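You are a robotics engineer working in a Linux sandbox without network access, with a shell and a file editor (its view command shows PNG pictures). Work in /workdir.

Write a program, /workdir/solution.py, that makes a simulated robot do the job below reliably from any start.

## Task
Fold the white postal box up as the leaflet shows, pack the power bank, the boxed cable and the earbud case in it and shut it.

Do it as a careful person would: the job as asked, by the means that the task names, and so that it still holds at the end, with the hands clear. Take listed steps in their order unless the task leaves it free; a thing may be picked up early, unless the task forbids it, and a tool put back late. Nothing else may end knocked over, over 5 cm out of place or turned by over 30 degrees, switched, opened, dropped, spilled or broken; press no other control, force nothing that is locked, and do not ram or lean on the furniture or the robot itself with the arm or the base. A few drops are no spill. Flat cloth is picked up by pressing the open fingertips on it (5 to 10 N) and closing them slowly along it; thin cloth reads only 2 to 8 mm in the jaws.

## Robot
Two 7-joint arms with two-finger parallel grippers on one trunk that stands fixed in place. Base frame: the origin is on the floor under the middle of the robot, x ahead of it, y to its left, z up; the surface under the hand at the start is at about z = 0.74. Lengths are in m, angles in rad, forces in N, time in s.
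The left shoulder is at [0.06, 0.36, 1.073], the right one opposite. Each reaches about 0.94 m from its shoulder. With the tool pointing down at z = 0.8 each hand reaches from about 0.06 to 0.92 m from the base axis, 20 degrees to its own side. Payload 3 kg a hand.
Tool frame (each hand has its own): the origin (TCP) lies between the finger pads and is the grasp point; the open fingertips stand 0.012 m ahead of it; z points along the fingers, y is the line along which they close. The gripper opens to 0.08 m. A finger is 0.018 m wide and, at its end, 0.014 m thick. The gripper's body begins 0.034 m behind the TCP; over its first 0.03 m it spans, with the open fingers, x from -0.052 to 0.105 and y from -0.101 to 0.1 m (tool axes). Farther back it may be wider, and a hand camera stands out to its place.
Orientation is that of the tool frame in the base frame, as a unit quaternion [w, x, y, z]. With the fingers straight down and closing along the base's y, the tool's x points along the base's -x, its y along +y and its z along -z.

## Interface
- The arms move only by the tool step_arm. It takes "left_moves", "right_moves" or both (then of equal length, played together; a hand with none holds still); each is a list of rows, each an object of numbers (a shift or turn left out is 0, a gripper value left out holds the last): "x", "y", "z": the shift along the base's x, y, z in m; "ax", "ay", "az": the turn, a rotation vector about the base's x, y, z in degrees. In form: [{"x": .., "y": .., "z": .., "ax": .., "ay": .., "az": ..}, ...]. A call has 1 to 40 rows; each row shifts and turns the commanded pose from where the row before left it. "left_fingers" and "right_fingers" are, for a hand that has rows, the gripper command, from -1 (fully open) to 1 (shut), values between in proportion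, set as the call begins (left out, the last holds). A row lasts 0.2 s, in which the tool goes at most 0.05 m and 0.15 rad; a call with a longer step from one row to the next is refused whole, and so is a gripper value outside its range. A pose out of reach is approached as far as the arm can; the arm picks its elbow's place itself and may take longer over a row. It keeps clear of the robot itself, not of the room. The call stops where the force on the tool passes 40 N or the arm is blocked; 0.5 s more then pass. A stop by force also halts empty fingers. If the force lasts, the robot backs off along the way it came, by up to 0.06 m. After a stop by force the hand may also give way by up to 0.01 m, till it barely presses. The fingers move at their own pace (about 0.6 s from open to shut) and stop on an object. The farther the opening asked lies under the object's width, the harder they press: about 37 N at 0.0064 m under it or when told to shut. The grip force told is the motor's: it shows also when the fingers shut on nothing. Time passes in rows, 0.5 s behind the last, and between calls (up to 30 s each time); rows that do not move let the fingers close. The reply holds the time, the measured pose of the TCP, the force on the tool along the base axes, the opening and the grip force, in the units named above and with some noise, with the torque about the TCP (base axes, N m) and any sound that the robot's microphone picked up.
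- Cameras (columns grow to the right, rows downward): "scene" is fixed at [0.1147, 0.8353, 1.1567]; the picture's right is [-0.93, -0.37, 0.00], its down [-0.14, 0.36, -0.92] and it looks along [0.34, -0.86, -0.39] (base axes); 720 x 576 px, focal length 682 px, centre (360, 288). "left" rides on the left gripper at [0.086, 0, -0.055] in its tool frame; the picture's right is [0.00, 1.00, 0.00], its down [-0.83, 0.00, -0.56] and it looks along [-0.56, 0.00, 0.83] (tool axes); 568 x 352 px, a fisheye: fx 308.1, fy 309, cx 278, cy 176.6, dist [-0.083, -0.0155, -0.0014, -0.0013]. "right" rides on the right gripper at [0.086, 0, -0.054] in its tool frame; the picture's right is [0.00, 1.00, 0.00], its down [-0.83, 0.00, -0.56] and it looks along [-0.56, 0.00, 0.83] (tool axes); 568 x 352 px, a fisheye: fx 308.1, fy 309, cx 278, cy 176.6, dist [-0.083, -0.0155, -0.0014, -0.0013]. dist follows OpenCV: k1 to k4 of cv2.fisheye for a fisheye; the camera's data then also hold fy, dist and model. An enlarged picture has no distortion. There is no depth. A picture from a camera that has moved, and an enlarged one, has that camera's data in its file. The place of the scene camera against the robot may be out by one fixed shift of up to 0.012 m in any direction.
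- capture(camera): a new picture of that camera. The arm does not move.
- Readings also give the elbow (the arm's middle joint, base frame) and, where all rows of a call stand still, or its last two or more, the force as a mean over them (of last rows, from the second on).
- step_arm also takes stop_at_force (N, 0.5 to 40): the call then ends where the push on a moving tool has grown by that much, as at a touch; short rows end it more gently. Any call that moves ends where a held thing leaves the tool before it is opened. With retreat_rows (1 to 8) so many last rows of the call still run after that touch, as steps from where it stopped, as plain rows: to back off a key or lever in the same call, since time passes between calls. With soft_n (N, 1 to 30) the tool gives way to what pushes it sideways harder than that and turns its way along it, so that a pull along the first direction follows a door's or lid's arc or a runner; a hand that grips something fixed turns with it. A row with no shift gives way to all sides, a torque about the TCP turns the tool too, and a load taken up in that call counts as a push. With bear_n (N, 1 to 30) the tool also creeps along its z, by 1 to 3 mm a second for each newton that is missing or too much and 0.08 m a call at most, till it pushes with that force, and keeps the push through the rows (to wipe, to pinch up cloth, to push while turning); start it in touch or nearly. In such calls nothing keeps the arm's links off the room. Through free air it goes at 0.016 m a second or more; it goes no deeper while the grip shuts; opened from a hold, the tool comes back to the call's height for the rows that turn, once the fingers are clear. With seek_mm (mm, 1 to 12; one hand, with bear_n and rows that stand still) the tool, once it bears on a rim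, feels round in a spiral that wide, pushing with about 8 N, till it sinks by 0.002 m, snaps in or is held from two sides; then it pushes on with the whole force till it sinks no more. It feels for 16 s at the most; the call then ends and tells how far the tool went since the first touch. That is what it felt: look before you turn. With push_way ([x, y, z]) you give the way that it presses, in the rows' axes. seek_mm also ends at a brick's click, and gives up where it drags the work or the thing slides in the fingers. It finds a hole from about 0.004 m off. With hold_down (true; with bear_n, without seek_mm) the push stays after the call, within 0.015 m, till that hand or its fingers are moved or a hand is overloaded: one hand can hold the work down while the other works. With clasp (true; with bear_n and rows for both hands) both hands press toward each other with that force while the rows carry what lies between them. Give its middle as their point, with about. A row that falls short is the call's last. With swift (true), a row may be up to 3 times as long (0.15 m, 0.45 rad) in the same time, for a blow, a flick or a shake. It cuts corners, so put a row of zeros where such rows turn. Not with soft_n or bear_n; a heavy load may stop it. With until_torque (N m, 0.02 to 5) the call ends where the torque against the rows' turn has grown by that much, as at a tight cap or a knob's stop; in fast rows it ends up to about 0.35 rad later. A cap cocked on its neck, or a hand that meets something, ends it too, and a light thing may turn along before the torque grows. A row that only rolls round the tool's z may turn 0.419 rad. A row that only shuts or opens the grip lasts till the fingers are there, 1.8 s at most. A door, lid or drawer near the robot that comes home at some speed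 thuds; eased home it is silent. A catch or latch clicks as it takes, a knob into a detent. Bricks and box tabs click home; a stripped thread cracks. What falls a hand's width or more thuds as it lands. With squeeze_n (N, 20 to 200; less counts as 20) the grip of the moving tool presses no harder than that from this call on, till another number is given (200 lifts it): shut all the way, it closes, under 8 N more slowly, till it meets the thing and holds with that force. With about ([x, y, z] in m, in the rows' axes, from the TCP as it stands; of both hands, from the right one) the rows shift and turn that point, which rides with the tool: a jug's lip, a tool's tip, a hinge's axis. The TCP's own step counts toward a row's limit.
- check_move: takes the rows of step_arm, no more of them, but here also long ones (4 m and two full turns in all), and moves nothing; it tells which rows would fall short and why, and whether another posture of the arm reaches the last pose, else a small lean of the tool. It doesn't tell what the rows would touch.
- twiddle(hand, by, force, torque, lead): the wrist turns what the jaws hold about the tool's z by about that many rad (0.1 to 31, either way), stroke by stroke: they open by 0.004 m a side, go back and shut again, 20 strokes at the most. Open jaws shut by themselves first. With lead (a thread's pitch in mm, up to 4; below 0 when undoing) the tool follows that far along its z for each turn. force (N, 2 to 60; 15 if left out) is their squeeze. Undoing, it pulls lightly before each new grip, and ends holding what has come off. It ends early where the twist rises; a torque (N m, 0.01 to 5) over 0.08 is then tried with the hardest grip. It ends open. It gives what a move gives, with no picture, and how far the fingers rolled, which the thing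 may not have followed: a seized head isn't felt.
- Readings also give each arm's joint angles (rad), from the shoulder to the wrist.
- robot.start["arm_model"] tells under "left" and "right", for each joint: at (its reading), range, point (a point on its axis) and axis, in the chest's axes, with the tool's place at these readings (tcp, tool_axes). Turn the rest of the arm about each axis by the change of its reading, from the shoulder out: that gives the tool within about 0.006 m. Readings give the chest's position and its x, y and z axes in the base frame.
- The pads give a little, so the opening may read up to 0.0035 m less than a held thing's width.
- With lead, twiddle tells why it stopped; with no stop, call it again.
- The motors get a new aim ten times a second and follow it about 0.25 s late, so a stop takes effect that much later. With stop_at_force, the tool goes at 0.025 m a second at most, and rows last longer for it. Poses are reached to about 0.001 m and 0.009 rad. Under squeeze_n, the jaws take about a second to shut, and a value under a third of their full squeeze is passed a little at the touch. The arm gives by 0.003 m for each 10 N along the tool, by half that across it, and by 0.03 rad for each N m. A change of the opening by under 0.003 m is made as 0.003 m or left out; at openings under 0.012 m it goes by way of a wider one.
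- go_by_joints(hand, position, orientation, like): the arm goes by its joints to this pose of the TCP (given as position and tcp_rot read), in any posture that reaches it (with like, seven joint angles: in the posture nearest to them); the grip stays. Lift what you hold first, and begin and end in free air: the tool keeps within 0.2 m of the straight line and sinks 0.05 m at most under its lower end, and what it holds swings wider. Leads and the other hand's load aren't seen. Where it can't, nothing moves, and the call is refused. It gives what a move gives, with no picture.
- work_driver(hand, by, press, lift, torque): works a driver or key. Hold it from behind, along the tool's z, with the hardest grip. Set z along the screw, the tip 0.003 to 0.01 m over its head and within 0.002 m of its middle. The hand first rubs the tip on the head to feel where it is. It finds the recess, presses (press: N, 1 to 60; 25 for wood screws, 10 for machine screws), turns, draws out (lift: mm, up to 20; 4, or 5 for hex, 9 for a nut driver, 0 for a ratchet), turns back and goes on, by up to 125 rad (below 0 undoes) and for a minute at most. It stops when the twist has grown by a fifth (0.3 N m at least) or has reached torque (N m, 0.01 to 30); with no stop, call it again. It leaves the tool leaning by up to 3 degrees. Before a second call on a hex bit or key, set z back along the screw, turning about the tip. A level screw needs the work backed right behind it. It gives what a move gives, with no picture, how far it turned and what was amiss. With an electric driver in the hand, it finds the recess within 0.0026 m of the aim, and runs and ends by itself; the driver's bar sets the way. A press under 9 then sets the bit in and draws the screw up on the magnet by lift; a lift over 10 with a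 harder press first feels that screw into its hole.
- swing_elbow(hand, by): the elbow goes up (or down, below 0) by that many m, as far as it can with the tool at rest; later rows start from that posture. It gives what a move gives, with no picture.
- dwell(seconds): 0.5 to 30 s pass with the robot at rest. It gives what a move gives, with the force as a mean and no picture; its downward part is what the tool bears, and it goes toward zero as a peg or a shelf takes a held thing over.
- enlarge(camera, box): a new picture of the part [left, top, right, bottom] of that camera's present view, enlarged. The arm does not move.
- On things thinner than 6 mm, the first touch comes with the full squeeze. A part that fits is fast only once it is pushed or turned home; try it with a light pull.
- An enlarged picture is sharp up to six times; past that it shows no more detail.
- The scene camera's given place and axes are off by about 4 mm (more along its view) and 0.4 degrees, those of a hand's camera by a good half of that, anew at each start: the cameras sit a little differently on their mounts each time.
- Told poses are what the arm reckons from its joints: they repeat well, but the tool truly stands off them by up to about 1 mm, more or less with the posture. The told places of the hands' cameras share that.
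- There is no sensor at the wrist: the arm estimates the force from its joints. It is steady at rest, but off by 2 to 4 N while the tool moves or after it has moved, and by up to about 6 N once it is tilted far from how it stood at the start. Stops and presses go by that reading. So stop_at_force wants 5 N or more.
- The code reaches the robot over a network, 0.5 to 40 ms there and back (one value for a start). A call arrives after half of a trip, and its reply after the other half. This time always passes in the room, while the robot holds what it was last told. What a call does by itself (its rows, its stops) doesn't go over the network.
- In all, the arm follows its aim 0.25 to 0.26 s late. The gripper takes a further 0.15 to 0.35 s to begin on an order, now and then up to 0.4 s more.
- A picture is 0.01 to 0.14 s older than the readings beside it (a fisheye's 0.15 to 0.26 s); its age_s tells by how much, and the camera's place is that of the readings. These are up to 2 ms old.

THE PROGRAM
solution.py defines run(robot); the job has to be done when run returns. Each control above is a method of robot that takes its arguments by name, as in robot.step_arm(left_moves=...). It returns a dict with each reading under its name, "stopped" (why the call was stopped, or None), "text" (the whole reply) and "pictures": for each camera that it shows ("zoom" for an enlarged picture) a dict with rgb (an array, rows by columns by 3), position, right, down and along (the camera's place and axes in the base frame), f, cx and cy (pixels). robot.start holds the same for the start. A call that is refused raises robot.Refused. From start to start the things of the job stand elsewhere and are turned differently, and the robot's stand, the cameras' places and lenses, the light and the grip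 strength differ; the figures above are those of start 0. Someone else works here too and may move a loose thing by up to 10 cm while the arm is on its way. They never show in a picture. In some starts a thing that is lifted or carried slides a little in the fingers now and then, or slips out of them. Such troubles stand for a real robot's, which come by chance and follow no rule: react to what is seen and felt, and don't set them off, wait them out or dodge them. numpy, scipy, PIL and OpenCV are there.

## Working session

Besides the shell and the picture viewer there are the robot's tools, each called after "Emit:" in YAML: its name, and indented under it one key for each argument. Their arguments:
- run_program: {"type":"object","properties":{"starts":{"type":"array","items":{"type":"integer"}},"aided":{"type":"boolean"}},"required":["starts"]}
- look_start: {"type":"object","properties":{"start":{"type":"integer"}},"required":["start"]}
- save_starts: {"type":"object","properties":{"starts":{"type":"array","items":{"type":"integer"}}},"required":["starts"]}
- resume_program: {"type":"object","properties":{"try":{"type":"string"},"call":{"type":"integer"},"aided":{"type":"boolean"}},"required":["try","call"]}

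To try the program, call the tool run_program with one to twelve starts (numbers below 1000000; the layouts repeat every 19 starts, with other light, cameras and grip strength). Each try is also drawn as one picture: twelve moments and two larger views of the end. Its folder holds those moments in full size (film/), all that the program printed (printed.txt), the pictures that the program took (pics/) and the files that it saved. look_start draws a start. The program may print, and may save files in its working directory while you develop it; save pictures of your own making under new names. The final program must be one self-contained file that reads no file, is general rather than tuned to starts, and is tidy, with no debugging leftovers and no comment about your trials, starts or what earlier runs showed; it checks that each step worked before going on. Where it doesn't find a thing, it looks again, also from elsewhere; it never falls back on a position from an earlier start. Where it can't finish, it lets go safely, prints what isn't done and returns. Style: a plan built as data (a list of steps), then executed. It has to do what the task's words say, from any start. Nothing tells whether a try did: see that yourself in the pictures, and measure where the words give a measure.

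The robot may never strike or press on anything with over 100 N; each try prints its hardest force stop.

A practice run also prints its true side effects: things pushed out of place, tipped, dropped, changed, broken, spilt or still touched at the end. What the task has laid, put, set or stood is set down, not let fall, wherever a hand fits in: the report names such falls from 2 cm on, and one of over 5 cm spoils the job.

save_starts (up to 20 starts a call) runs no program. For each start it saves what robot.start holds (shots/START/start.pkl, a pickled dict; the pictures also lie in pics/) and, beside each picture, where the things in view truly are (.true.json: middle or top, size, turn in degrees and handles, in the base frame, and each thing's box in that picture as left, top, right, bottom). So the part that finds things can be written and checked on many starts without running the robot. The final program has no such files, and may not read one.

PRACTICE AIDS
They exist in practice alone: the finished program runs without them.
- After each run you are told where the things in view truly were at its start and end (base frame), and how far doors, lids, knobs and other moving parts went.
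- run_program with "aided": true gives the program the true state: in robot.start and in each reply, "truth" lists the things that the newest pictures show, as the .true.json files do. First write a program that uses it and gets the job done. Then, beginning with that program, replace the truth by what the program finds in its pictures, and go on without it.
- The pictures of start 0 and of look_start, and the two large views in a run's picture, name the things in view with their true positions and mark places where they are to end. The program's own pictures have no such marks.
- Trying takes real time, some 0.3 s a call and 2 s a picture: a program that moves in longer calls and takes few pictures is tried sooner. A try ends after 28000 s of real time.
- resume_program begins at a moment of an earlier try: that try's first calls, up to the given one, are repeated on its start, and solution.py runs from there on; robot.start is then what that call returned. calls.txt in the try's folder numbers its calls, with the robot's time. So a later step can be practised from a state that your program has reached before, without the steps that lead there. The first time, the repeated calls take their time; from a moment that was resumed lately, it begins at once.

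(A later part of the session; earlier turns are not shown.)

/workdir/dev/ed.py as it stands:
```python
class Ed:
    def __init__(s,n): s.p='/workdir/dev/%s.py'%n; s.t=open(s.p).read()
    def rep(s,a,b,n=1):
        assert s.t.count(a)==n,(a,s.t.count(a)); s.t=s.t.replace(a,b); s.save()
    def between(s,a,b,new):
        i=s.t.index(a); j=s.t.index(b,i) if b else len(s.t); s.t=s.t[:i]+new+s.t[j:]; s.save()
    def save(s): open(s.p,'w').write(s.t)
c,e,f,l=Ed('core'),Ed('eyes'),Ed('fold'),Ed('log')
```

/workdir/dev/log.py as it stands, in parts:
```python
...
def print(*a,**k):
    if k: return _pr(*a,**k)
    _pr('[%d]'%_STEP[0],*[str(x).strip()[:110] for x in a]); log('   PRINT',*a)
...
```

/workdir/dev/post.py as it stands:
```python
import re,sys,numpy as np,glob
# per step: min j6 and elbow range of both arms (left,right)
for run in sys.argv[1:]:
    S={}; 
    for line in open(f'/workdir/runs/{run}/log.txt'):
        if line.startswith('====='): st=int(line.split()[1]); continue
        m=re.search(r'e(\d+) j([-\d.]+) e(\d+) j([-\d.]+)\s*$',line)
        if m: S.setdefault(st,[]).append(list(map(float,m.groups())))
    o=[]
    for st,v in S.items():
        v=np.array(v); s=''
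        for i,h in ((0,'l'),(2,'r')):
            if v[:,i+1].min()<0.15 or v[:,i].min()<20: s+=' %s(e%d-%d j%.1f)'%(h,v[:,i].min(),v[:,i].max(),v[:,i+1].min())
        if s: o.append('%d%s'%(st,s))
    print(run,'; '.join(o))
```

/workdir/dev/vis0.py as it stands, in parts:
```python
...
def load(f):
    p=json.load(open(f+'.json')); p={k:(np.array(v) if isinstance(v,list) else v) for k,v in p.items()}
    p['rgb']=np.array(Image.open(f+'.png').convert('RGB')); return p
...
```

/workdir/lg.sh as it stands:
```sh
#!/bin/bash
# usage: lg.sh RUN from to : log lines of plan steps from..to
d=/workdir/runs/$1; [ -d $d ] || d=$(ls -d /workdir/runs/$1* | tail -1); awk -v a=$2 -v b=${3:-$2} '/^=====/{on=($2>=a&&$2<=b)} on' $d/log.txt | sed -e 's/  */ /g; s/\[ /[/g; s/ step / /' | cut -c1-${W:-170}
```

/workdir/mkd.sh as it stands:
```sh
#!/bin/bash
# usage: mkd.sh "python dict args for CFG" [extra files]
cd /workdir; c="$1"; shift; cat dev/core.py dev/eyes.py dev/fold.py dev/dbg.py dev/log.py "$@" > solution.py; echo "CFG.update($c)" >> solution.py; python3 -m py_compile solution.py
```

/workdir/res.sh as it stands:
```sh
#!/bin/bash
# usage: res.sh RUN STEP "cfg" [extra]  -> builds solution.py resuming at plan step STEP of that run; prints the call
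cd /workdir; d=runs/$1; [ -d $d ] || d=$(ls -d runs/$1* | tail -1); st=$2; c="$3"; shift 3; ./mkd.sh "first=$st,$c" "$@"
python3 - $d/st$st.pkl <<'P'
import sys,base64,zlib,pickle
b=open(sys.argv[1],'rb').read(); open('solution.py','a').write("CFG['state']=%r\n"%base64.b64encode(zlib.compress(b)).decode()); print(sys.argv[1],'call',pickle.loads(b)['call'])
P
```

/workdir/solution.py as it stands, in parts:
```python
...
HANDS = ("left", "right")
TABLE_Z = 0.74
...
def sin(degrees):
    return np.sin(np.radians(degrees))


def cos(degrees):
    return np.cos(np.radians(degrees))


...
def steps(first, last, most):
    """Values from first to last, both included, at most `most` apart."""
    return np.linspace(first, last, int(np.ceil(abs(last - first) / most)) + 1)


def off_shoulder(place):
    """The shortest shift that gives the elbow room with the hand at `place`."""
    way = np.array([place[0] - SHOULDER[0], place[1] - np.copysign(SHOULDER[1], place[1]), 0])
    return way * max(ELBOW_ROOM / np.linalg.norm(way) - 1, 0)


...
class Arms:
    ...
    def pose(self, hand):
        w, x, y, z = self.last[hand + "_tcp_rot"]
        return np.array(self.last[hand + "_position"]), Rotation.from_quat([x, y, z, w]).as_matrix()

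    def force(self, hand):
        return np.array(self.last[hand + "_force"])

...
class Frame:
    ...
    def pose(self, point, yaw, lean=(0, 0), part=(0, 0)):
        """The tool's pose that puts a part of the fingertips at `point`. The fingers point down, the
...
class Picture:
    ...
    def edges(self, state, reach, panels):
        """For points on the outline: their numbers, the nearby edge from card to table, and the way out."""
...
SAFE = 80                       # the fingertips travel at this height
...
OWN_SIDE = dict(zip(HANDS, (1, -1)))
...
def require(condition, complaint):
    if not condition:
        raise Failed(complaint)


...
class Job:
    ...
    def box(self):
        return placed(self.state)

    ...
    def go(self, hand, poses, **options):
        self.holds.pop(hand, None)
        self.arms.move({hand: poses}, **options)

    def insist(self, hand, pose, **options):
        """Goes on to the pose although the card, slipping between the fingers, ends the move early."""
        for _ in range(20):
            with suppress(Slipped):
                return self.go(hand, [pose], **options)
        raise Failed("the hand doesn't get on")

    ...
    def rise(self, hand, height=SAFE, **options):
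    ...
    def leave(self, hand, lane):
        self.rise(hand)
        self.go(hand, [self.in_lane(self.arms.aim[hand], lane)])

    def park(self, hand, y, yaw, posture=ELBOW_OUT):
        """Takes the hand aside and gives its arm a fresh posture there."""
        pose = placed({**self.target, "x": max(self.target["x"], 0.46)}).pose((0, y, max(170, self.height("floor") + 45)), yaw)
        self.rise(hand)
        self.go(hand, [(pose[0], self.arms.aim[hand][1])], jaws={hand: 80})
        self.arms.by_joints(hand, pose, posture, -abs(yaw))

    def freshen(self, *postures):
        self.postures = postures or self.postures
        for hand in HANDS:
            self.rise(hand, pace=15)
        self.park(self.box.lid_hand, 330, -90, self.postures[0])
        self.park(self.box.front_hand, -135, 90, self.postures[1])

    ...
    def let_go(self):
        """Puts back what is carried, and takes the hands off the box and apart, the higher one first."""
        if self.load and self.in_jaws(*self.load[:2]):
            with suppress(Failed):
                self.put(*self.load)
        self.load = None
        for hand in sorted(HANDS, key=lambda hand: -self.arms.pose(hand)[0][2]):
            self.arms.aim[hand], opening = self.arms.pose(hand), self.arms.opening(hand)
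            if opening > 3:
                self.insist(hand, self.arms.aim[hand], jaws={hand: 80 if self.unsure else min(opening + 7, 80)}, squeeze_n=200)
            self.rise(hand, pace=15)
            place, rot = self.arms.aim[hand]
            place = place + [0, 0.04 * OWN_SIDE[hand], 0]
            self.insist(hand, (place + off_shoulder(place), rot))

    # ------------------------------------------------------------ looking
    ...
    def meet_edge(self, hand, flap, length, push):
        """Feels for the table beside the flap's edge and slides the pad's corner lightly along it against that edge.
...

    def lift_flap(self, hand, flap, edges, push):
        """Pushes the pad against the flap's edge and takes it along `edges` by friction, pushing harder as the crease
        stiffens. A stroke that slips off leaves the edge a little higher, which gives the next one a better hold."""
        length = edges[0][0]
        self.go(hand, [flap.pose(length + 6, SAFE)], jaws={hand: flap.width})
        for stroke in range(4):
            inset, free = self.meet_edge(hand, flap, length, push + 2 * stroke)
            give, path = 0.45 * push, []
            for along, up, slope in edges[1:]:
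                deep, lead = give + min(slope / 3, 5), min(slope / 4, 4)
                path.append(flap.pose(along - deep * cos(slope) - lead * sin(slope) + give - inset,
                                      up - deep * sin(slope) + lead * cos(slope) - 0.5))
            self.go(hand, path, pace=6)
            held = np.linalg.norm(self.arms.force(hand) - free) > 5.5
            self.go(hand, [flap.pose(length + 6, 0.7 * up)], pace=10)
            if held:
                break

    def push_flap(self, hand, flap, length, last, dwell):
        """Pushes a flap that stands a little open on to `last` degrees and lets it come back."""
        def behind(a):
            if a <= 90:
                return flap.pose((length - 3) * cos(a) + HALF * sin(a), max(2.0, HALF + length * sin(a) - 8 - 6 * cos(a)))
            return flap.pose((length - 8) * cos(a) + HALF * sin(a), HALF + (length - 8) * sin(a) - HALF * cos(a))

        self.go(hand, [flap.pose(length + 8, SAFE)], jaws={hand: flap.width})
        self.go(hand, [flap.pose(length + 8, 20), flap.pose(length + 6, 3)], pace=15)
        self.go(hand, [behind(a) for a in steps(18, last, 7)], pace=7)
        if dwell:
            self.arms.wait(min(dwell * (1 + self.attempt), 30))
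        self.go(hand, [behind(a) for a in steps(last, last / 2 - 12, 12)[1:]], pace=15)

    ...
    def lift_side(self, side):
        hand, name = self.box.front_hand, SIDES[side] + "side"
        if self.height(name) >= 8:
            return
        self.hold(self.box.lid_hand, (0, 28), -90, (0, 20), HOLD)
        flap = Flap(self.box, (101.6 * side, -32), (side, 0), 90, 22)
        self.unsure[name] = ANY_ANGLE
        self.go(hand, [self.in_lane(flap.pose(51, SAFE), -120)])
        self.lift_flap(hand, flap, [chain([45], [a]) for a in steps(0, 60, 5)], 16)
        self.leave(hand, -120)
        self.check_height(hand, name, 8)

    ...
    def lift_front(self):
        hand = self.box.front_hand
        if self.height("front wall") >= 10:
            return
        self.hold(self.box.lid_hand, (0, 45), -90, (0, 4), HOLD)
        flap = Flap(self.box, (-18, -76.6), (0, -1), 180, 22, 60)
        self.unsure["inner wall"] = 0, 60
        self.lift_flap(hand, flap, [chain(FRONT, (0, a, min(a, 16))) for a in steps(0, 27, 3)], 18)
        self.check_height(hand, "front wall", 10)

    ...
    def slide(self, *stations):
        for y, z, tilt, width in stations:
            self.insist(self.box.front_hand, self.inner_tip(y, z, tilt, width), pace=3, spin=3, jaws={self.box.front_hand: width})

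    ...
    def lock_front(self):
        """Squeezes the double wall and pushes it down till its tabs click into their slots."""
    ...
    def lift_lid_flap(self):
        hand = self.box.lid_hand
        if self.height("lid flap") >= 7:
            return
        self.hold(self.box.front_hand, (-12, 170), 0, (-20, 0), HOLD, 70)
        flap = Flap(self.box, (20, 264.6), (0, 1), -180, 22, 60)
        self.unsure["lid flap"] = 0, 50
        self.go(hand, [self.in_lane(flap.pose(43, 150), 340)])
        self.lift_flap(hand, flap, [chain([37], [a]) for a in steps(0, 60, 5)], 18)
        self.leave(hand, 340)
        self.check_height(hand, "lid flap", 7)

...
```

```bash
cd /workdir && W=160 ./lg.sh 114_start9 4 | grep -v "ITEM\|AGREE" | sed -n '/^175 /,$p' | sed -E 's/L \[[^]]*\] F\[[^]]*\] o80 \*W/*W/' | head -24; python3 dev/post.py 114_start9 | head -30; W=120 ./lg.sh 114_start9 2 | grep LOOK; python3 -c "
import pickle;S=pickle.load(open('/workdir/runs/114_start9/st3.pkl','rb'));print({k:S['target'][k] for k in ('x','y','yaw')})"
```

```text
175 t245 *L [5.8 29.5 5.9] F[3 2 25] o80 e32 j-0.2 e30 j-0.6
176 t246 *L [2.9 29.5 74.1] F[-1 1 2] o80 d[-2.9 0. -6.6] e39 j0.0 e30 j-0.6
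177 t247 *L [1.6 69.4 74.1] F[-2 2 2] o80 d[-2.9 -0.1 -6.6] e42 j0.0 e30 j-0.6
178 t250 *L [89.8 329.1 164.4] F[-1 2 1] o80 d[-3.9 0.4 -6.3] e61 j0.8 e30 j-0.6
179 t251 go_b *L [93.8 332.9 170.1] F[-2 0 2] o80 e67 j1.5 e30 j-0.6
180 t253 *W [17.3 -166.9 169.3] F[0 0 0] o80 d[-90.8 -37.8 -1.1] e67 j1.5 e30 j-0.6
 PRINT the arm stopped: row 1 (row 1: joint 5, 6 at its end (1 is at the shoulder); short by 0.019 m and 0.0 rad)
181 t254 *L [93.7 332.7 170.1] F[-2 0 2] o80 e67 j1.5 e30 j-0.6
182 t254 *L [92.4 372.6 170.2] F[0 0 2] o80 e67 j1.5 e30 j-0.6
183 t255 *W [17.2 -166.9 169.2] F[0 0 -1] o80 e67 j1.5 e30 j-0.6
184 t256 *W [18.1 -207. 168.9] F[0 1 0] o80 e67 j1.5 e31 j-0.6
185 t257 *L [93.1 333.6 170.4] F[1 2 2] o80 e67 j1.5 e31 j-0.6
186 t257 go_b *L [93.1 333.2 170.5] F[1 2 2] o80 e67 j1.5 e31 j-0.6
187 t258 *W [32.5 -193.6 168.5] F[0 -1 1] o80 d[-75.8 -64.6 -1.9] e67 j1.5 e31 j-0.6
 PRINT the arm stopped: row 1 (row 1: joint 5, 6 at its end (1 is at the shoulder); short by 0.02 m and 0.0 rad)
188 t259 *L [93.6 333.3 170.3] F[1 2 3] o80 e67 j1.5 e31 j-0.6
189 t260 *L [91.9 373.2 170.1] F[-1 2 2] o80 e67 j1.5 e31 j-0.6
190 t260 *W [32.9 -193.9 168.2] F[1 -1 1] o80 e67 j1.5 e31 j-0.6
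191 t261 *W [34. -233.6 167.6] F[1 1 0] o80 e67 j1.5 e33 j-0.6
192 t262 *L [93.3 332. 170. ] F[-1 3 2] o80 e67 j1.5 e33 j-0.6
193 t263 go_b *L [93.4 332.3 170. ] F[-1 3 2] o80 e67 j1.5 e33 j-0.6
194 t264 *W [45.6 -215.8 166.5] F[0 0 0] o80 d[-62.8 -86.8 -3.9] e67 j1.5 e32 j-0.6
 PRINT the arm stopped: row 1 (row 1: joint 5, 6 at its end (1 is at the shoulder); short by 0.011 m and 0.0 rad)
195 t264 *L [93.4 333.2 170.1] F[-1 2 2] o80 e67 j1.5 e32 j-0.6
114_start9 1 r(e30-65 j-0.0); 2 l(e28-67 j-0.1); 3 l(e32-40 j-0.2); 4 l(e32-67 j-0.2) r(e28-45 j-0.6)
 LOOK (57, 'right') [-1.4 1.7 0.2] | x 0.3709 y 0.0292 yaw -6.25
 LOOK (74, 'right') [-0.8 1. 0. ] | x 0.3621 y 0.0556 yaw -1.76
 LOOK (93, 'right') [-0.8 1.1 0.1] | x 0.3604 y 0.0611 yaw -0.44
{'x': np.float64(0.36), 'y': np.float64(0.060000000000000026), 'yaw': 0}
```

```bash
cd /workdir && for s in 1 2; do W=150 ./lg.sh 114_start$s 12 | grep -v "ITEM\|AGREE" | sed -E 's/ e[0-9]+ j[-0-9.]+//g; s/L \[[^]]*\] F(\[[^]]*\]) o80 \*W/\1 *W/' | sed -n '1,/PRINT/p' | tail -27; done;  W=150 ./lg.sh 114_start7 12 | grep -v "ITEM\|AGREE" | sed -E 's/ e[0-9]+ j[-0-9.]+//g; s/L \[[^]]*\] F(\[[^]]*\]) o80 \*W/\1 *W/' | sed -n '1,/PRINT/p' | tail -18
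```

```text
253 t403 *L [-0.5 62.6 3.3] F[-1 1 20] o80
254 t404 *L [-0.5 62.6 3.2] F[-2 2 25] o80
255 t407 [-2 0 26] *W [0.5 -192.2 84.5] F[2 1 0] o42 d[0.5 0.9 2.3]
256 t409 [-2 2 25] *W [0.7 -170.1 26.6] F[1 -1 1] o42 d[0.7 0.7 1.6]
257 t413 [-2 2 26] *W [0.5 -95.1 58.7] F[1 -5 -1] o42
258 t415 [-2 3 26] *W [1. -83.1 53. ] F[-1 -14 4] o41
259 t416 [-1 3 25] *W [1.6 -74.7 48.7] F[1 -9 4] o41
260 t418 [-1 3 25] *W [1.4 -63.4 45.2] F[2 -6 5] o42
261 t419 [-1 3 25] *W [1.1 -71.8 49.9] F[2 1 4] o35 d[1.1 2.1 4.6]
262 t420 [-1 2 24] *W [1.2 -69.9 40. ] F[1 -1 6] o31
263 t422 [-1 3 25] *W [1. -65.7 32.9] F[3 -2 6] o31
264 t424 *L [-0.2 190.6 80.1] F[-1 0 0] o80
265 t426 *W [2. -63.6 25.4] F[-1 -4 8] o29
266 t428 *W [2. -62.6 18.4] F[0 -1 6] o29
267 t430 *W [2.1 -66.7 17.6] F[1 2 7] o25
268 t431 *W [1.8 -69.8 17.9] F[2 2 6] o23
269 t432 *W [2.1 -72.4 18. ] F[1 1 7] o22
270 t434 *W [2.4 -73.4 18.2] F[1 0 5] o12
271 t436 *W [2.8 -73. 11.5] F[1 -3 18] o13
272 t438 *W [3.4 -73. 5.1] F[2 0 18] o13
273 t439 *W [3.7 -73.1 5. ] F[-3 -5 32] o13
274 t440 *W [4.1 -71.9 4.8] F[-3 -5 30] o13
275 t443 *W [1.8 -71.7 15.2] F[1 1 -1] o12 d[1.7 0.2 1.3]
276 t444 *W [2. -75.6 16.3] F[2 1 0] o12 d[1.8 0.9 2.3]
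277 t447 *W [2.5 -76.1 5.1] F[-6 -7 34] o12
278 t448 *W [3.4 -73.2 4.7] F[-4 -7 32] o13
 PRINT the tabs haven't clicked home
510 t723 *L [-0.4 61.4 3.5] F[-1 0 19] o80
511 t724 *L [-0.4 61.4 3.5] F[0 -1 23] o80
512 t727 [-1 -2 24] *W [0.9 -194.8 83.3] F[1 0 2] o42 d[0.9 -1.7 1.1]
513 t728 [-1 -1 24] *W [1. -172.1 26. ] F[0 2 2] o42 d[0.9 -1.4 1. ]
514 t733 [0 -1 24] *W [0.6 -97.4 58.5] F[1 -1 0] o42 d[0.5 -2.2 1.3]
515 t735 [0 0 24] *W [1.2 -82.5 52.5] F[0 -6 3] o41
516 t736 [0 -1 23] *W [1.3 -76.3 48.7] F[0 -8 6] o41
517 t737 [0 -1 23] *W [1.4 -64.6 45.2] F[-1 -3 6] o42
518 t739 [0 0 23] *W [1.2 -73.8 49.4] F[1 3 8] o35
519 t740 [-1 -1 24] *W [1.1 -72.3 39.9] F[0 2 7] o31
520 t741 [-1 -2 24] *W [1.3 -67.6 33.3] F[0 0 8] o31
521 t744 *L [-0.1 189.8 79.1] F[0 -2 0] o80 W [1.1 -67.4 32.6] F[0 0 8] o32
522 t746 *W [1.6 -63.8 24.3] F[1 1 6] o29
523 t748 *W [1.9 -64.1 17.1] F[1 0 5] o30
524 t749 *W [1.8 -69. 16.3] F[0 3 7] o26
525 t751 *W [1.5 -71.8 16.9] F[-1 2 8] o24
526 t751 *W [1.3 -73.3 16.8] F[0 3 8] o24
527 t753 *W [2.1 -75.4 17.3] F[-1 0 6] o15
528 t755 *W [3. -75.2 12.6] F[-2 -1 23] o16
529 t756 *W [3.5 -75. 4.9] F[-2 -2 24] o16
530 t758 *W [3.9 -75.1 4.7] F[-4 -3 32] o16
531 t759 *W [4.2 -74.7 4.6] F[-4 -7 34] o16
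532 t762 *W [1.5 -73.3 14.9] F[0 2 0] o15 d[1.4 -1.4 1. ]
533 t763 *W [1.5 -77.4 16.3] F[0 1 2] o15 d[1.4 -0.8 2.3]
534 t766 *W [2.3 -77.6 4.9] F[-8 -6 35] o16
535 t767 *W [3.1 -76.2 4.6] F[-6 -9 34] o15
 PRINT the tabs haven't clicked home
255 t424 *W [-0.2 -192. 82.3] F[0 0 -4] o42 L [-0.2 62.5 3.5] F[-2 -1 27] o80
256 t426 *W [-0.1 -169.1 25.5] F[-2 -1 -2] o42 d[-0.1 1.6 0.5] L [-0.2 62.5 3.5] F[-1 -1 26] o80
257 t430 *W [-0.4 -95.4 58.1] F[-1 -5 -3] o41 L [-0.2 62.5 3.9] F[-2 0 27] o80
258 t432 *W [0.4 -81.6 52.2] F[0 -10 0] o41 L [-0.1 62.7 3.6] F[-1 -1 26] o80
259 t433 *W [0.8 -73.2 48.5] F[1 -5 1] o42 L [-0.1 62.7 3.5] F[-1 0 26] o80
260 t435 *W [0.4 -62. 44.3] F[-1 -5 2] o42 L [-0.1 62.7 3.5] F[-2 -1 25] o80
261 t436 *W [-0.1 -71.4 48.6] F[0 3 4] o34 L [-0.1 62.8 3.5] F[-2 -1 26] o80
262 t438 *W [0.1 -69.9 38. ] F[0 0 3] o29 d[0.1 2.2 2.1] L [-0.1 62.8 3.5] F[-2 -1 26] o80
263 t440 *W [-0.1 -65.1 31.4] F[-1 1 3] o32 d[-0.1 2.8 3.2] L [-0.1 62.8 3.5] F[-2 -1 26] o80
264 t443 *L [-0.9 190.3 80.3] F[1 -2 -1] o80
265 t444 *W [-0.1 -62.9 27.1] F[-1 0 0] o29 d[-0.1 -0.1 6.8] row 4 (left hand): the held thing left the tool; the commanded p
266 t446 *W [1.3 -64. 22. ] F[0 1 5] o28
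267 t447 *W [1.6 -65.1 15.2] F[1 -2 4] o29
268 t449 *W [1.3 -68.9 15.1] F[-1 2 6] o26
269 t450 *W [1.1 -71.7 15.5] F[0 0 5] o22
270 t451 *W [1.2 -75.2 15.7] F[0 -1 6] o12
271 t453 *W [1.1 -75.3 14. ] F[0 0 1] o10 row 4 (left hand): the held thing left the tool; the commanded p click, click
 PRINT heard click, click
```

```bash
cd /workdir && python3 - <<'P'
exec(open('/workdir/dev/ed.py').read())
f.between('    def lift_flap(self','    def push_flap','''    def lift_flap(self, hand, flap, edges):
        """Pushes the pad against the flap's edge and takes it along `edges` by friction. Pushed too lightly it slips,
        and too hard it rides over the edge; either way the edge is left a little higher for the next stroke."""
        length = edges[0][0]
        self.go(hand, [flap.pose(length + 6, SAFE)], jaws={hand: flap.width})
        for push in (12, 14, 10, 16):
            inset, free = self.meet_edge(hand, flap, length, push)
            give, path = 0.45 * push, []
            for along, up, slope in edges[1:]:
                deep, lead = give + min(slope / 5, 6), min(slope / 4, 4)
                path.append(flap.pose(along - deep * cos(slope) - lead * sin(slope) + give - inset,
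                                      up - deep * sin(slope) + lead * cos(slope) - 0.5))
            self.go(hand, path, pace=6)
            held = (self.arms.force(hand) - free) @ flap.outward > 3.5
            self.go(hand, [flap.pose(length + 6, 0.7 * up)], pace=10)
            if held:
                break

''')
f.rep('for a in steps(0, 60, 5)], 16)','for a in steps(0, 60, 5)])',2)
f.rep('for a in steps(0, 60, 5)], 18)','for a in steps(0, 60, 5)])')
f.rep('for a in steps(0, 27, 3)], 18)','for a in steps(0, 28, 3)])')
f.rep('''        self.rise(hand)
        self.go(hand, [(pose[0], self.arms.aim[hand][1])], jaws={hand: 80})
''','''        with suppress(Failed):
            self.rise(hand)
            self.go(hand, [(pose[0], self.arms.aim[hand][1])], jaws={hand: 80})
        require(self.arms.pose(hand)[0][2] > TABLE_Z + SAFE / 1000, "the hand doesn't come clear of the box")
''')
f.rep('''        for hand in HANDS:
            self.rise(hand, pace=15)
        self.park(''','''        for hand in HANDS:
            with suppress(Failed):
                self.rise(hand, pace=15)
        self.park(''')
f.rep('''            if opening > 3:
                self.insist(hand, self.arms.aim[hand], jaws={hand: 80 if self.unsure else min(opening + 7, 80)}, squeeze_n=200)
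            self.rise(hand, pace=15)
            place, rot = self.arms.aim[hand]
            place = place + [0, 0.04 * OWN_SIDE[hand], 0]
            self.insist(hand, (place + off_shoulder(place), rot))
''','''            with suppress(Failed):
                if opening > 3:
                    self.insist(hand, self.arms.aim[hand], jaws={hand: 80 if self.unsure else min(opening + 7, 80)}, squeeze_n=200)
                self.rise(hand, pace=15)
                place, rot = self.arms.aim[hand]
                place = place + [0, 0.04 * OWN_SIDE[hand], 0]
                self.insist(hand, (place + off_shoulder(place), rot))
''')
P
./res.sh 114_start2 12 "last=12" dev/x3.py; echo "TRIES=1" >> solution.py; grep -n "^ *2[0-9][0-9]\|^ *50[0-9]" runs/114_start2/calls.txt | tail -12 | cut -c1-120
```

```text
runs/114_start2/st12.pkl call 505
298:298 397.5 s step_arm
299:299 398.4 s step_arm
500:500 706.1 s step_arm
501:501 710.6 s dwell
502:502 712.7 s step_arm
503:503 716.7 s step_arm
504:504 716.7 s capture
505:505 717.5 s capture
506:506 718.3 s step_arm
507:507 719.0 s step_arm
508:508 719.7 s step_arm
509:509 721.5 s step_arm
```

Emit:
resume_program:
  try: "114_start2"
  call: 505
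  aided: true

```text
start 2: the program ran to its end; ended at 780 s after 58 calls; force stops 3, the hardest at 42 N; side effects: none; picture: runs/119_start2/film.png
truly, at the start (base frame, m): white postal box middle [0.521, -0.053, 0.741], turned 4.0 degrees; power bank middle [0.603, 0.345, 0.75], turned 82.0 degrees; white postal box inside top [0.521, -0.051, 0.743], turned 4.0 degrees; boxed cable middle [0.55, -0.329, 0.75], turned 144.0 degrees; earbud case middle [0.416, -0.316, 0.75], turned 2.0 degrees; white postal box right lid wing middle [0.62, 0.152, 0.741], turned to 0.0 degrees (shut 90.0, open 0.0); white postal box lid middle [0.507, 0.14, 0.741], turned to 0.0 degrees (shut 90.0, open 0.0); white postal box lid flap middle [0.5, 0.229, 0.741], turned to 0.0 degrees (shut 90.0, open 0.0); box leaflet middle [0.806, 0.161, 0.873], turned -96.0 degrees; white postal box back wall middle [0.514, 0.046, 0.741], turned to -0.0 degrees (shut 90.0, open 0.0); white postal box right back ear middle [0.637, 0.055, 0.741], turned to 0.0 degrees (shut 90.0, open 0.0); white postal box left lid wing middle [0.393, 0.134, 0.741], turned to 0.0 degrees (shut 90.0, open 0.0); white postal box inner wall middle [0.533, -0.203, 0.741], turned to 0.0 degrees (shut 90.0, open 0.0); white postal box left front ear middle [0.406, -0.163, 0.741], turned to -0.0 degrees (shut 90.0, open 0.0); white postal box wall top middle [0.531, -0.177, 0.741], turned to -0.0 degrees (shut 90.0, open 0.0); white postal box left back ear middle [0.39, 0.036, 0.741], turned to 0.0 degrees (shut 90.0, open 0.0)
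truly, at the end (base frame, m): white postal box middle [0.502, -0.051, 0.742], turned 2.0 degrees; power bank middle [0.601, 0.385, 0.75], turned 180.0 degrees; white postal box inside top [0.502, -0.049, 0.743], turned 2.0 degrees; boxed cable middle [0.55, -0.442, 0.75], turned 0.0 degrees; earbud case middle [0.404, -0.422, 0.75], turned 0.0 degrees; white postal box wall top middle [0.505, -0.125, 0.788], turned to 70.3 degrees (shut 90.0, open 0.0); white postal box front wall middle [0.505, -0.128, 0.764], turned to 89.5 degrees (shut 90.0, open 0.0); white postal box inner wall middle [0.505, -0.12, 0.767], turned to 105.8 degrees (shut 90.0, open 0.0); white postal box lid middle [0.496, 0.142, 0.742], turned to -0.0 degrees (shut 90.0, open 0.0); white postal box lid flap middle [0.493, 0.232, 0.742], turned to 0.0 degrees (shut 90.0, open 0.0); white postal box right front ear middle [0.578, -0.122, 0.764], turned to 89.6 degrees (shut 90.0, open 0.0); white postal box left front ear middle [0.432, -0.127, 0.764], turned to 89.6 degrees (shut 90.0, open 0.0); white postal box right lid wing middle [0.61, 0.149, 0.742], turned to 0.6 degrees (shut 90.0, open 0.0); white postal box left lid wing middle [0.382, 0.142, 0.742], turned to 0.0 degrees (shut 90.0, open 0.0); white postal box back wall middle [0.499, 0.048, 0.742], turned to 0.0 degrees (shut 90.0, open 0.0); white postal box right side middle [0.604, -0.048, 0.764], turned to 90.0 degrees (shut 90.0, open 0.0)
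truly, parts that move: white postal box right lid wing turns from 90 (shut) to 0 (open) degrees: 0 at the start, 0 to 0.6 on the way, 0.6 at the end; white postal box lid turns from 90 (shut) to 0 (open) degrees: 0 at the start, -0.3 to 0.1 on the way, -0 at the end; white postal box lid flap turns from 90 (shut) to 0 (open) degrees: 0 at the start, 0 to 0 on the way, 0 at the end; white postal box back wall turns from 90 (shut) to 0 (open) degrees: -0 at the start, -0.9 to 3.6 on the way, 0 at the end; white postal box right back ear turns from 90 (shut) to 0 (open) degrees: 0 at the start, -67.9 to 0 on the way, -38.1 at the end; white postal box left lid wing turns from 90 (shut) to 0 (open) degrees: 0 at the start, 0 to 0 on the way, 0 at the end; white postal box inner wall turns from 90 (shut) to 0 (open) degrees: 0 at the start, 0 to 106.3 on the way, 105.8 at the end; white postal box left front ear turns from 90 (shut) to 0 (open) degrees: -0 at the start, -52.8 to 153 on the way, 89.6 at the end
[12] the tabs haven't clicked home

[12] NOT DONE
```

```bash
cd /workdir && d=$(ls runs | sort -V | tail -1); echo $d; W=190 ./lg.sh $d 12 | grep " TR " | sed 's/ TR [0-9]* //'
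```

```text
119_start2
w34 t1 i20 y0 -76.8 c3 [-120. 30.] e [-146.7 68.3] out [-212. 71.] in [-177. 95.] [2. 2.] ears 90 90
w34 t1 i20 y0 -76.8 c3 [-120. 30.] e [-146.7 68.3] out [-189. 14.] in [-155. 38.] [2. 2.] ears 90 90
w88 t3 i21 y0 -76.8 c3 [-78. 53.] e [-59.5 96.1] out [-114. 47.] in [-80. 71.] [-2. 2.] ears 90 90
w92 t15 i35 y0 -76.8 c3 [-74. 53.] e [-36.9 81.6] out [-100. 41.] in [-67. 64.] [-9. 5.] ears 110 110
w92 t23 i38 y0 -76.8 c3 [-73. 53.] e [-31.6 74.3] out [-93. 37.] in [-60. 61.] [-6. 6.] ears 112 112
w91 t39 i40 y0 -76.8 c3 [-71. 52.] e [-25.4 59.7] out [-82. 33.] in [-48. 57.] [-3. 6.] ears 110 110
w81 t40 i42 y0 -76.8 c3 [-80. 52.] e [-36. 65.5] out [-88. 39.] in [-59. 59.] [3. 7.] ears 90 90
w78 t64 i44 y0 -76.8 c3 [-81. 50.] e [-34.4 44.3] out [-85. 31.] in [-58. 48.] [2. 8.] ears 90 90
w85 t81 i42 y0 -76.8 c3 [-74. 48.] e [-33. 26.1] out [-82. 25.] in [-54. 39.] [2. 7.] ears 90 89
w88 t97 i42 y0 -77.8 c3 [-72. 46.] e [-40.4 12. ] out [-79. 21.] in [-50. 25.] [2. 5.] ears 90 90
w88 t98 i56 y0 -73.8 c3 [-68. 46.] e [-46.3 4.6] out [-79. 19.] in [-50. 14.] [-1. 6.] ears 90 90
w89 t97 i62 y0 -76.7 c3 [-71. 46.] e [-52.7 3. ] out [-81. 19.] in [-56. 14.] [4. 6.] ears 90 90
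w90 t88 i71 y0 -79.8 c3 [-72. 47.] e [-56.4 2.9] out [-84. 19.] in [-60. 15.] [4. 8.] ears 90 90
w90 t83 i79 y0 -81.8 c3 [-75. 47.] e [-60.6 2.8] out [-86. 19.] in [-64. 15.] [2. 7.] ears 90 90
w90 t74 i93 y0 -81.8 c3 [-75. 48.] e [-65.2 2.7] out [-83. 17.] in [-67. 17.] [0. 8.] ears 90 90
w90 t74 i94 y0 -81.8 c3 [-75. 48.] e [-65.4 2.7] out [-83. 14.] in [-66. 14.] [-2. 26.] ears 90 90
w91 t74 i94 y0 -81.8 c3 [-75. 48.] e [-65.6 2.6] out [-83. 8.] in [-65. 8.] [-2. 28.] ears 90 90
w89 t72 i100 y0 -79.8 c3 [-74. 49.] e [-66.9 2.6] out [-82. 5.] in [-67. 5.] [2. 3.] ears 90 90
w89 t72 i100 y0 -79.8 c3 [-74. 49.] e [-67.2 2.6] out [-81. 5.] in [-66. 5.] [-8. 40.] ears 90 90
w89 t72 i102 y0 -78.7 c3 [-73. 49.] e [-66.6 2.6] out [-79. 13.] in [-65. 13.] [-1. 1.] ears 90 90
w90 t69 i104 y0 -82.7 c3 [-76. 49.] e [-70.9 2.5] out [-84. 15.] in [-70. 14.] [1. 3.] ears 90 90
w90 t69 i106 y0 -80.7 c3 [-74. 49.] e [-70.2 2.5] out [-84. 6.] in [-70. 5.] [0. 2.] ears 90 90
w90 t70 i106 y0 -78.7 c3 [-73. 49.] e [-69.1 2.4] out [-81. 5.] in [-68. 5.] [0. 5.] ears 90 90
```

```bash
cd /workdir && python3 - <<'P'
exec(open('/workdir/dev/ed.py').read())
f.between('    def lock_front(self):','        require("click" in self.arms.sounds','''    def lock_front(self):
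        """Squeezes the double wall at its foot, so that the tabs slide along the floor without
        jamming, then takes it higher up and pushes it down till they click into their slots."""
        hand, self.arms.sounds = self.box.front_hand, ""
        self.slide((-44, 4, -8, 35), *((width - 80.5, 4, -5, width) for width in (27, 20, 13, 7)))
        for z, lean, width in ((6, 2, 15), (15, 2, 15), (14, 2, 10), (3, 2, 10), (-4, 2, 10), (-9, 2, 10), (-9, -2, 10),
                               (5, 0, 15), (14, -2, 15), (14, 5, 10), (-9, 5, 10), (-9, 0, 10)):
            if "click" not in self.arms.sounds:
                with suppress(Failed):
                    self.insist(hand, self.box.pose((0, -73.2 - 0.7 * lean, z), 0, (5, lean)), pace=2, spin=3, jaws={hand: width})
''')
P
./res.sh 114_start2 12 "last=12" dev/x3.py; echo "TRIES=1" >> solution.py
```

```text
runs/114_start2/st12.pkl call 505
```

Emit:
resume_program:
  try: "114_start2"
  call: 505
  aided: true

```text
start 2: the program ran to its end; ended at 784 s after 68 calls; force stops 0; side effects: none; picture: runs/120_start2/film.png
truly, at the start (base frame, m): white postal box middle [0.521, -0.053, 0.741], turned 4.0 degrees; power bank middle [0.603, 0.345, 0.75], turned 82.0 degrees; white postal box inside top [0.521, -0.051, 0.743], turned 4.0 degrees; boxed cable middle [0.55, -0.329, 0.75], turned 144.0 degrees; earbud case middle [0.416, -0.316, 0.75], turned 2.0 degrees; white postal box right lid wing middle [0.62, 0.152, 0.741], turned to 0.0 degrees (shut 90.0, open 0.0); white postal box lid middle [0.507, 0.14, 0.741], turned to 0.0 degrees (shut 90.0, open 0.0); white postal box lid flap middle [0.5, 0.229, 0.741], turned to 0.0 degrees (shut 90.0, open 0.0); box leaflet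 middle [0.806, 0.161, 0.873], turned -96.0 degrees; white postal box back wall middle [0.514, 0.046, 0.741], turned to -0.0 degrees (shut 90.0, open 0.0); white postal box right back ear middle [0.637, 0.055, 0.741], turned to 0.0 degrees (shut 90.0, open 0.0); white postal box left lid wing middle [0.393, 0.134, 0.741], turned to 0.0 degrees (shut 90.0, open 0.0); white postal box inner wall middle [0.533, -0.203, 0.741], turned to 0.0 degrees (shut 90.0, open 0.0); white postal box left front ear middle [0.406, -0.163, 0.741], turned to -0.0 degrees (shut 90.0, open 0.0); white postal box wall top middle [0.531, -0.177, 0.741], turned to -0.0 degrees (shut 90.0, open 0.0); white postal box left back ear middle [0.39, 0.036, 0.741], turned to 0.0 degrees (shut 90.0, open 0.0)
truly, at the end (base frame, m): white postal box middle [0.503, -0.055, 0.742], turned 1.0 degrees; power bank middle [0.601, 0.385, 0.75], turned 180.0 degrees; white postal box inside top [0.503, -0.054, 0.743], turned 1.0 degrees; boxed cable middle [0.55, -0.442, 0.75], turned 0.0 degrees; earbud case middle [0.404, -0.422, 0.75], turned 0.0 degrees; white postal box wall top middle [0.505, -0.129, 0.788], turned to 70.0 degrees (shut 90.0, open 0.0); white postal box front wall middle [0.505, -0.132, 0.764], turned to 89.7 degrees (shut 90.0, open 0.0); white postal box inner wall middle [0.505, -0.125, 0.767], turned to 107.3 degrees (shut 90.0, open 0.0); white postal box lid middle [0.499, 0.138, 0.741], turned to 0.0 degrees (shut 90.0, open 0.0); white postal box right front ear middle [0.578, -0.127, 0.764], turned to 89.6 degrees (shut 90.0, open 0.0); white postal box left front ear middle [0.432, -0.131, 0.764], turned to 89.6 degrees (shut 90.0, open 0.0); white postal box lid flap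 middle [0.497, 0.227, 0.742], turned to 0.0 degrees (shut 90.0, open 0.0); white postal box right lid wing middle [0.613, 0.143, 0.742], turned to 0.0 degrees (shut 90.0, open 0.0); white postal box left lid wing middle [0.385, 0.138, 0.742], turned to 0.0 degrees (shut 90.0, open 0.0); white postal box right side middle [0.605, -0.053, 0.764], turned to 90.0 degrees (shut 90.0, open 0.0); white postal box back wall middle [0.501, 0.044, 0.742], turned to -0.0 degrees (shut 90.0, open 0.0)
truly, parts that move: white postal box right lid wing turns from 90 (shut) to 0 (open) degrees: 0 at the start, 0 to 0 on the way, 0 at the end; white postal box lid turns from 90 (shut) to 0 (open) degrees: 0 at the start, -0.3 to 0.1 on the way, 0 at the end; white postal box lid flap turns from 90 (shut) to 0 (open) degrees: 0 at the start, 0 to 0 on the way, 0 at the end; white postal box back wall turns from 90 (shut) to 0 (open) degrees: -0 at the start, -0.9 to 2.4 on the way, -0 at the end; white postal box right back ear turns from 90 (shut) to 0 (open) degrees: 0 at the start, -38.1 to 0 on the way, -38.1 at the end; white postal box left lid wing turns from 90 (shut) to 0 (open) degrees: 0 at the start, 0 to 0 on the way, 0 at the end; white postal box inner wall turns from 90 (shut) to 0 (open) degrees: 0 at the start, 0 to 109 on the way, 107.3 at the end; white postal box left front ear turns from 90 (shut) to 0 (open) degrees: -0 at the start, -0 to 112.5 on the way, 89.6 at the end
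[12] the tabs haven't clicked home

[12] NOT DONE
```

```bash
cd /workdir && d=$(ls runs | sort -V | tail -1); echo $d; W=190 ./lg.sh $d 12 | grep " TR \|click" | sed 's/ TR [0-9]* //' | tail -n +10 | cut -c1-120
```

```text
120_start2
w88 t97 i42 y0 -76.8 c3 [-71. 46.] e [-39.7 11.9] out [-79. 21.] in [-50. 25.] [-0. 5.] ears 90 90
w88 t98 i56 y0 -73.8 c3 [-68. 46.] e [-46.5 4.5] out [-79. 19.] in [-50. 14.] [-0. 3.] ears 90 90
w88 t97 i50 y0 -74.7 c3 [-69. 46.] e [-42.6 7.7] out [-80. 12.] in [-45. 7.] [1. 4.] ears 90 90
w89 t97 i61 y0 -78.8 c3 [-73. 46.] e [-54.2 3.2] out [-82. 9.] in [-54. 6.] [2. 3.] ears 90 90
w89 t90 i71 y0 -79.8 c3 [-74. 47.] e [-57.9 2.9] out [-83. 8.] in [-59. 6.] [2. 3.] ears 90 90
w90 t72 i97 y0 -81.8 c3 [-75. 48.] e [-66.5 2.7] out [-84. 7.] in [-66. 5.] [0. 4.] ears 90 90
w90 t71 i109 y0 -79.7 c3 [-73. 49.] e [-73.3 2.1] out [-83. 7.] in [-72. 6.] [1. 3.] ears 90 90
w90 t70 i108 y0 -80.7 c3 [-75. 49.] e [-72.8 2.3] out [-84. 8.] in [-68. 7.] [-0. 2.] ears 90 90
w90 t70 i108 y0 -80.7 c3 [-75. 49.] e [-72.8 2.3] out [-83. 17.] in [-68. 16.] [-0. 0.] ears 90 90
w90 t70 i108 y0 -78.7 c3 [-72. 49.] e [-70.7 2.3] out [-81. 16.] in [-70. 16.] [1. 1.] ears 90 90
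w90 t70 i108 y0 -79.7 c3 [-73. 49.] e [-71.7 2.4] out [-82. 7.] in [-70. 6.] [-2. 5.] ears 90 90
w90 t70 i108 y0 -79.7 c3 [-73. 49.] e [-71.6 2.3] out [-82. 5.] in [-70. 5.] [-4. 23.] ears 90 90
w90 t70 i108 y0 -79.7 c3 [-73. 49.] e [-71.6 2.3] out [-81. 5.] in [-70. 5.] [-8. 34.] ears 90 90
w90 t70 i107 y0 -79.7 c3 [-74. 49.] e [-71.5 2.3] out [-81. 5.] in [-67. 5.] [-7. 32.] ears 90 90
w90 t70 i108 y0 -78.7 c3 [-73. 49.] e [-70.4 2.3] out [-82. 7.] in [-68. 7.] [-0. 1.] ears 90 90
w90 t70 i107 y0 -77.7 c3 [-72. 49.] e [-69.3 2.3] out [-80. 16.] in [-65. 16.] [1. 1.] ears 90 90
w90 t70 i108 y0 -80.7 c3 [-75. 49.] e [-72.4 2.4] out [-83. 17.] in [-72. 16.] [1. 3.] ears 90 90
w90 t70 i108 y0 -80.7 c3 [-74. 49.] e [-72.6 2.3] out [-84. 5.] in [-71. 4.] [-8. 35.] ears 90 90
w90 t70 i107 y0 -80.7 c3 [-75. 49.] e [-72.4 2.3] out [-82. 5.] in [-69. 5.] [-5. 32.] ears 90 90
 PRINT the tabs haven't clicked home
```

```bash
cd /workdir; ls; ls dev; wc -l dev/core.py dev/eyes.py dev/fold.py; cat mk.sh mkd.sh res.sh lg.sh tr.sh
```

```text
__pycache__
dev
lg.sh
mk.sh
mkd.sh
pics
pr.sh
res.sh
runs
shots
solution.py
start0
summ.py
tr.sh
core.py
core_old.py
core_v7.py
core_v8.py
dbg.py
e1.py
e10.py
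e11.py
e12.py
e13.py
e14.py
e15.py
e16.py
e17.py
e18.py
e19.py
e2.py
e20.py
e21.py
e22.py
e23.py
e24.py
e25.py
e3.py
e4.py
e5.py
e6.py
e7.py
e8.py
e9.py
ed.py
emu.py
eyes.py
eyes_new.py
eyes_v3.py
eyes_v4.py
eyes_v7.py
eyes_v8.py
fold.py
fold_old.py
fold_onehand.py
fold_v2.py
fold_v3.py
fold_v4.py
fold_v5.py
fold_v6.py
fold_v7.py
fold_v8.py
g1.py
g2.py
itemtest.py
k1.py
kin.py
kin2.py
lay.py
lib0.py
log.py
masks.py
mont.py
o1.py
o2.py
pinch.py
piv.py
post.py
redo.py
redo2.py
redo3.py
s1.py
show.py
strokes.py
t2.py
t3.py
t4.py
tab.py
v1.py
v2.py
v3.py
vis0.py
vt.py
x1.py
x2.py
x3.py
x4.py
x5.py
x6.py
x7.py
x8.py
zoom.py
  150 dev/core.py
  283 dev/eyes.py
  861 dev/fold.py
 1294 total
#!/bin/bash
cd /workdir; cat "$@" > solution.py; python3 -m py_compile solution.py
#!/bin/bash
# usage: mkd.sh "python dict args for CFG" [extra files]
cd /workdir; c="$1"; shift; cat dev/core.py dev/eyes.py dev/fold.py dev/dbg.py dev/log.py "$@" > solution.py; echo "CFG.update($c)" >> solution.py; python3 -m py_compile solution.py
#!/bin/bash
# usage: res.sh RUN STEP "cfg" [extra]  -> builds solution.py resuming at plan step STEP of that run; prints the call
cd /workdir; d=runs/$1; [ -d $d ] || d=$(ls -d runs/$1* | tail -1); st=$2; c="$3"; shift 3; ./mkd.sh "first=$st,$c" "$@"
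python3 - $d/st$st.pkl <<'P'
import sys,base64,zlib,pickle
b=open(sys.argv[1],'rb').read(); open('solution.py','a').write("CFG['state']=%r\n"%base64.b64encode(zlib.compress(b)).decode()); print(sys.argv[1],'call',pickle.loads(b)['call'])
P
#!/bin/bash
# usage: lg.sh RUN from to : log lines of plan steps from..to
d=/workdir/runs/$1; [ -d $d ] || d=$(ls -d /workdir/runs/$1* | tail -1); awk -v a=$2 -v b=${3:-$2} '/^=====/{on=($2>=a&&$2<=b)} on' $d/log.txt | sed -e 's/  */ /g; s/\[ /[/g; s/ step / /' | cut -c1-${W:-170}
#!/bin/bash
cd /workdir; W=200 ./lg.sh $1 12 | grep " TR \|PRINT\|LOOK" | sed -E 's/ TR [0-9]+ //; s/y0.*\] \[([^]]*)\] ears.*/(\1)/; s/ PRINT (.{0,30}).*/\n<\1>/; s/ LOOK.*\] (.*) \|.*/{\1}\n/; s/\.//g' | tr '\n' ' ' | cut -c1-${2:-1500}; echo
```

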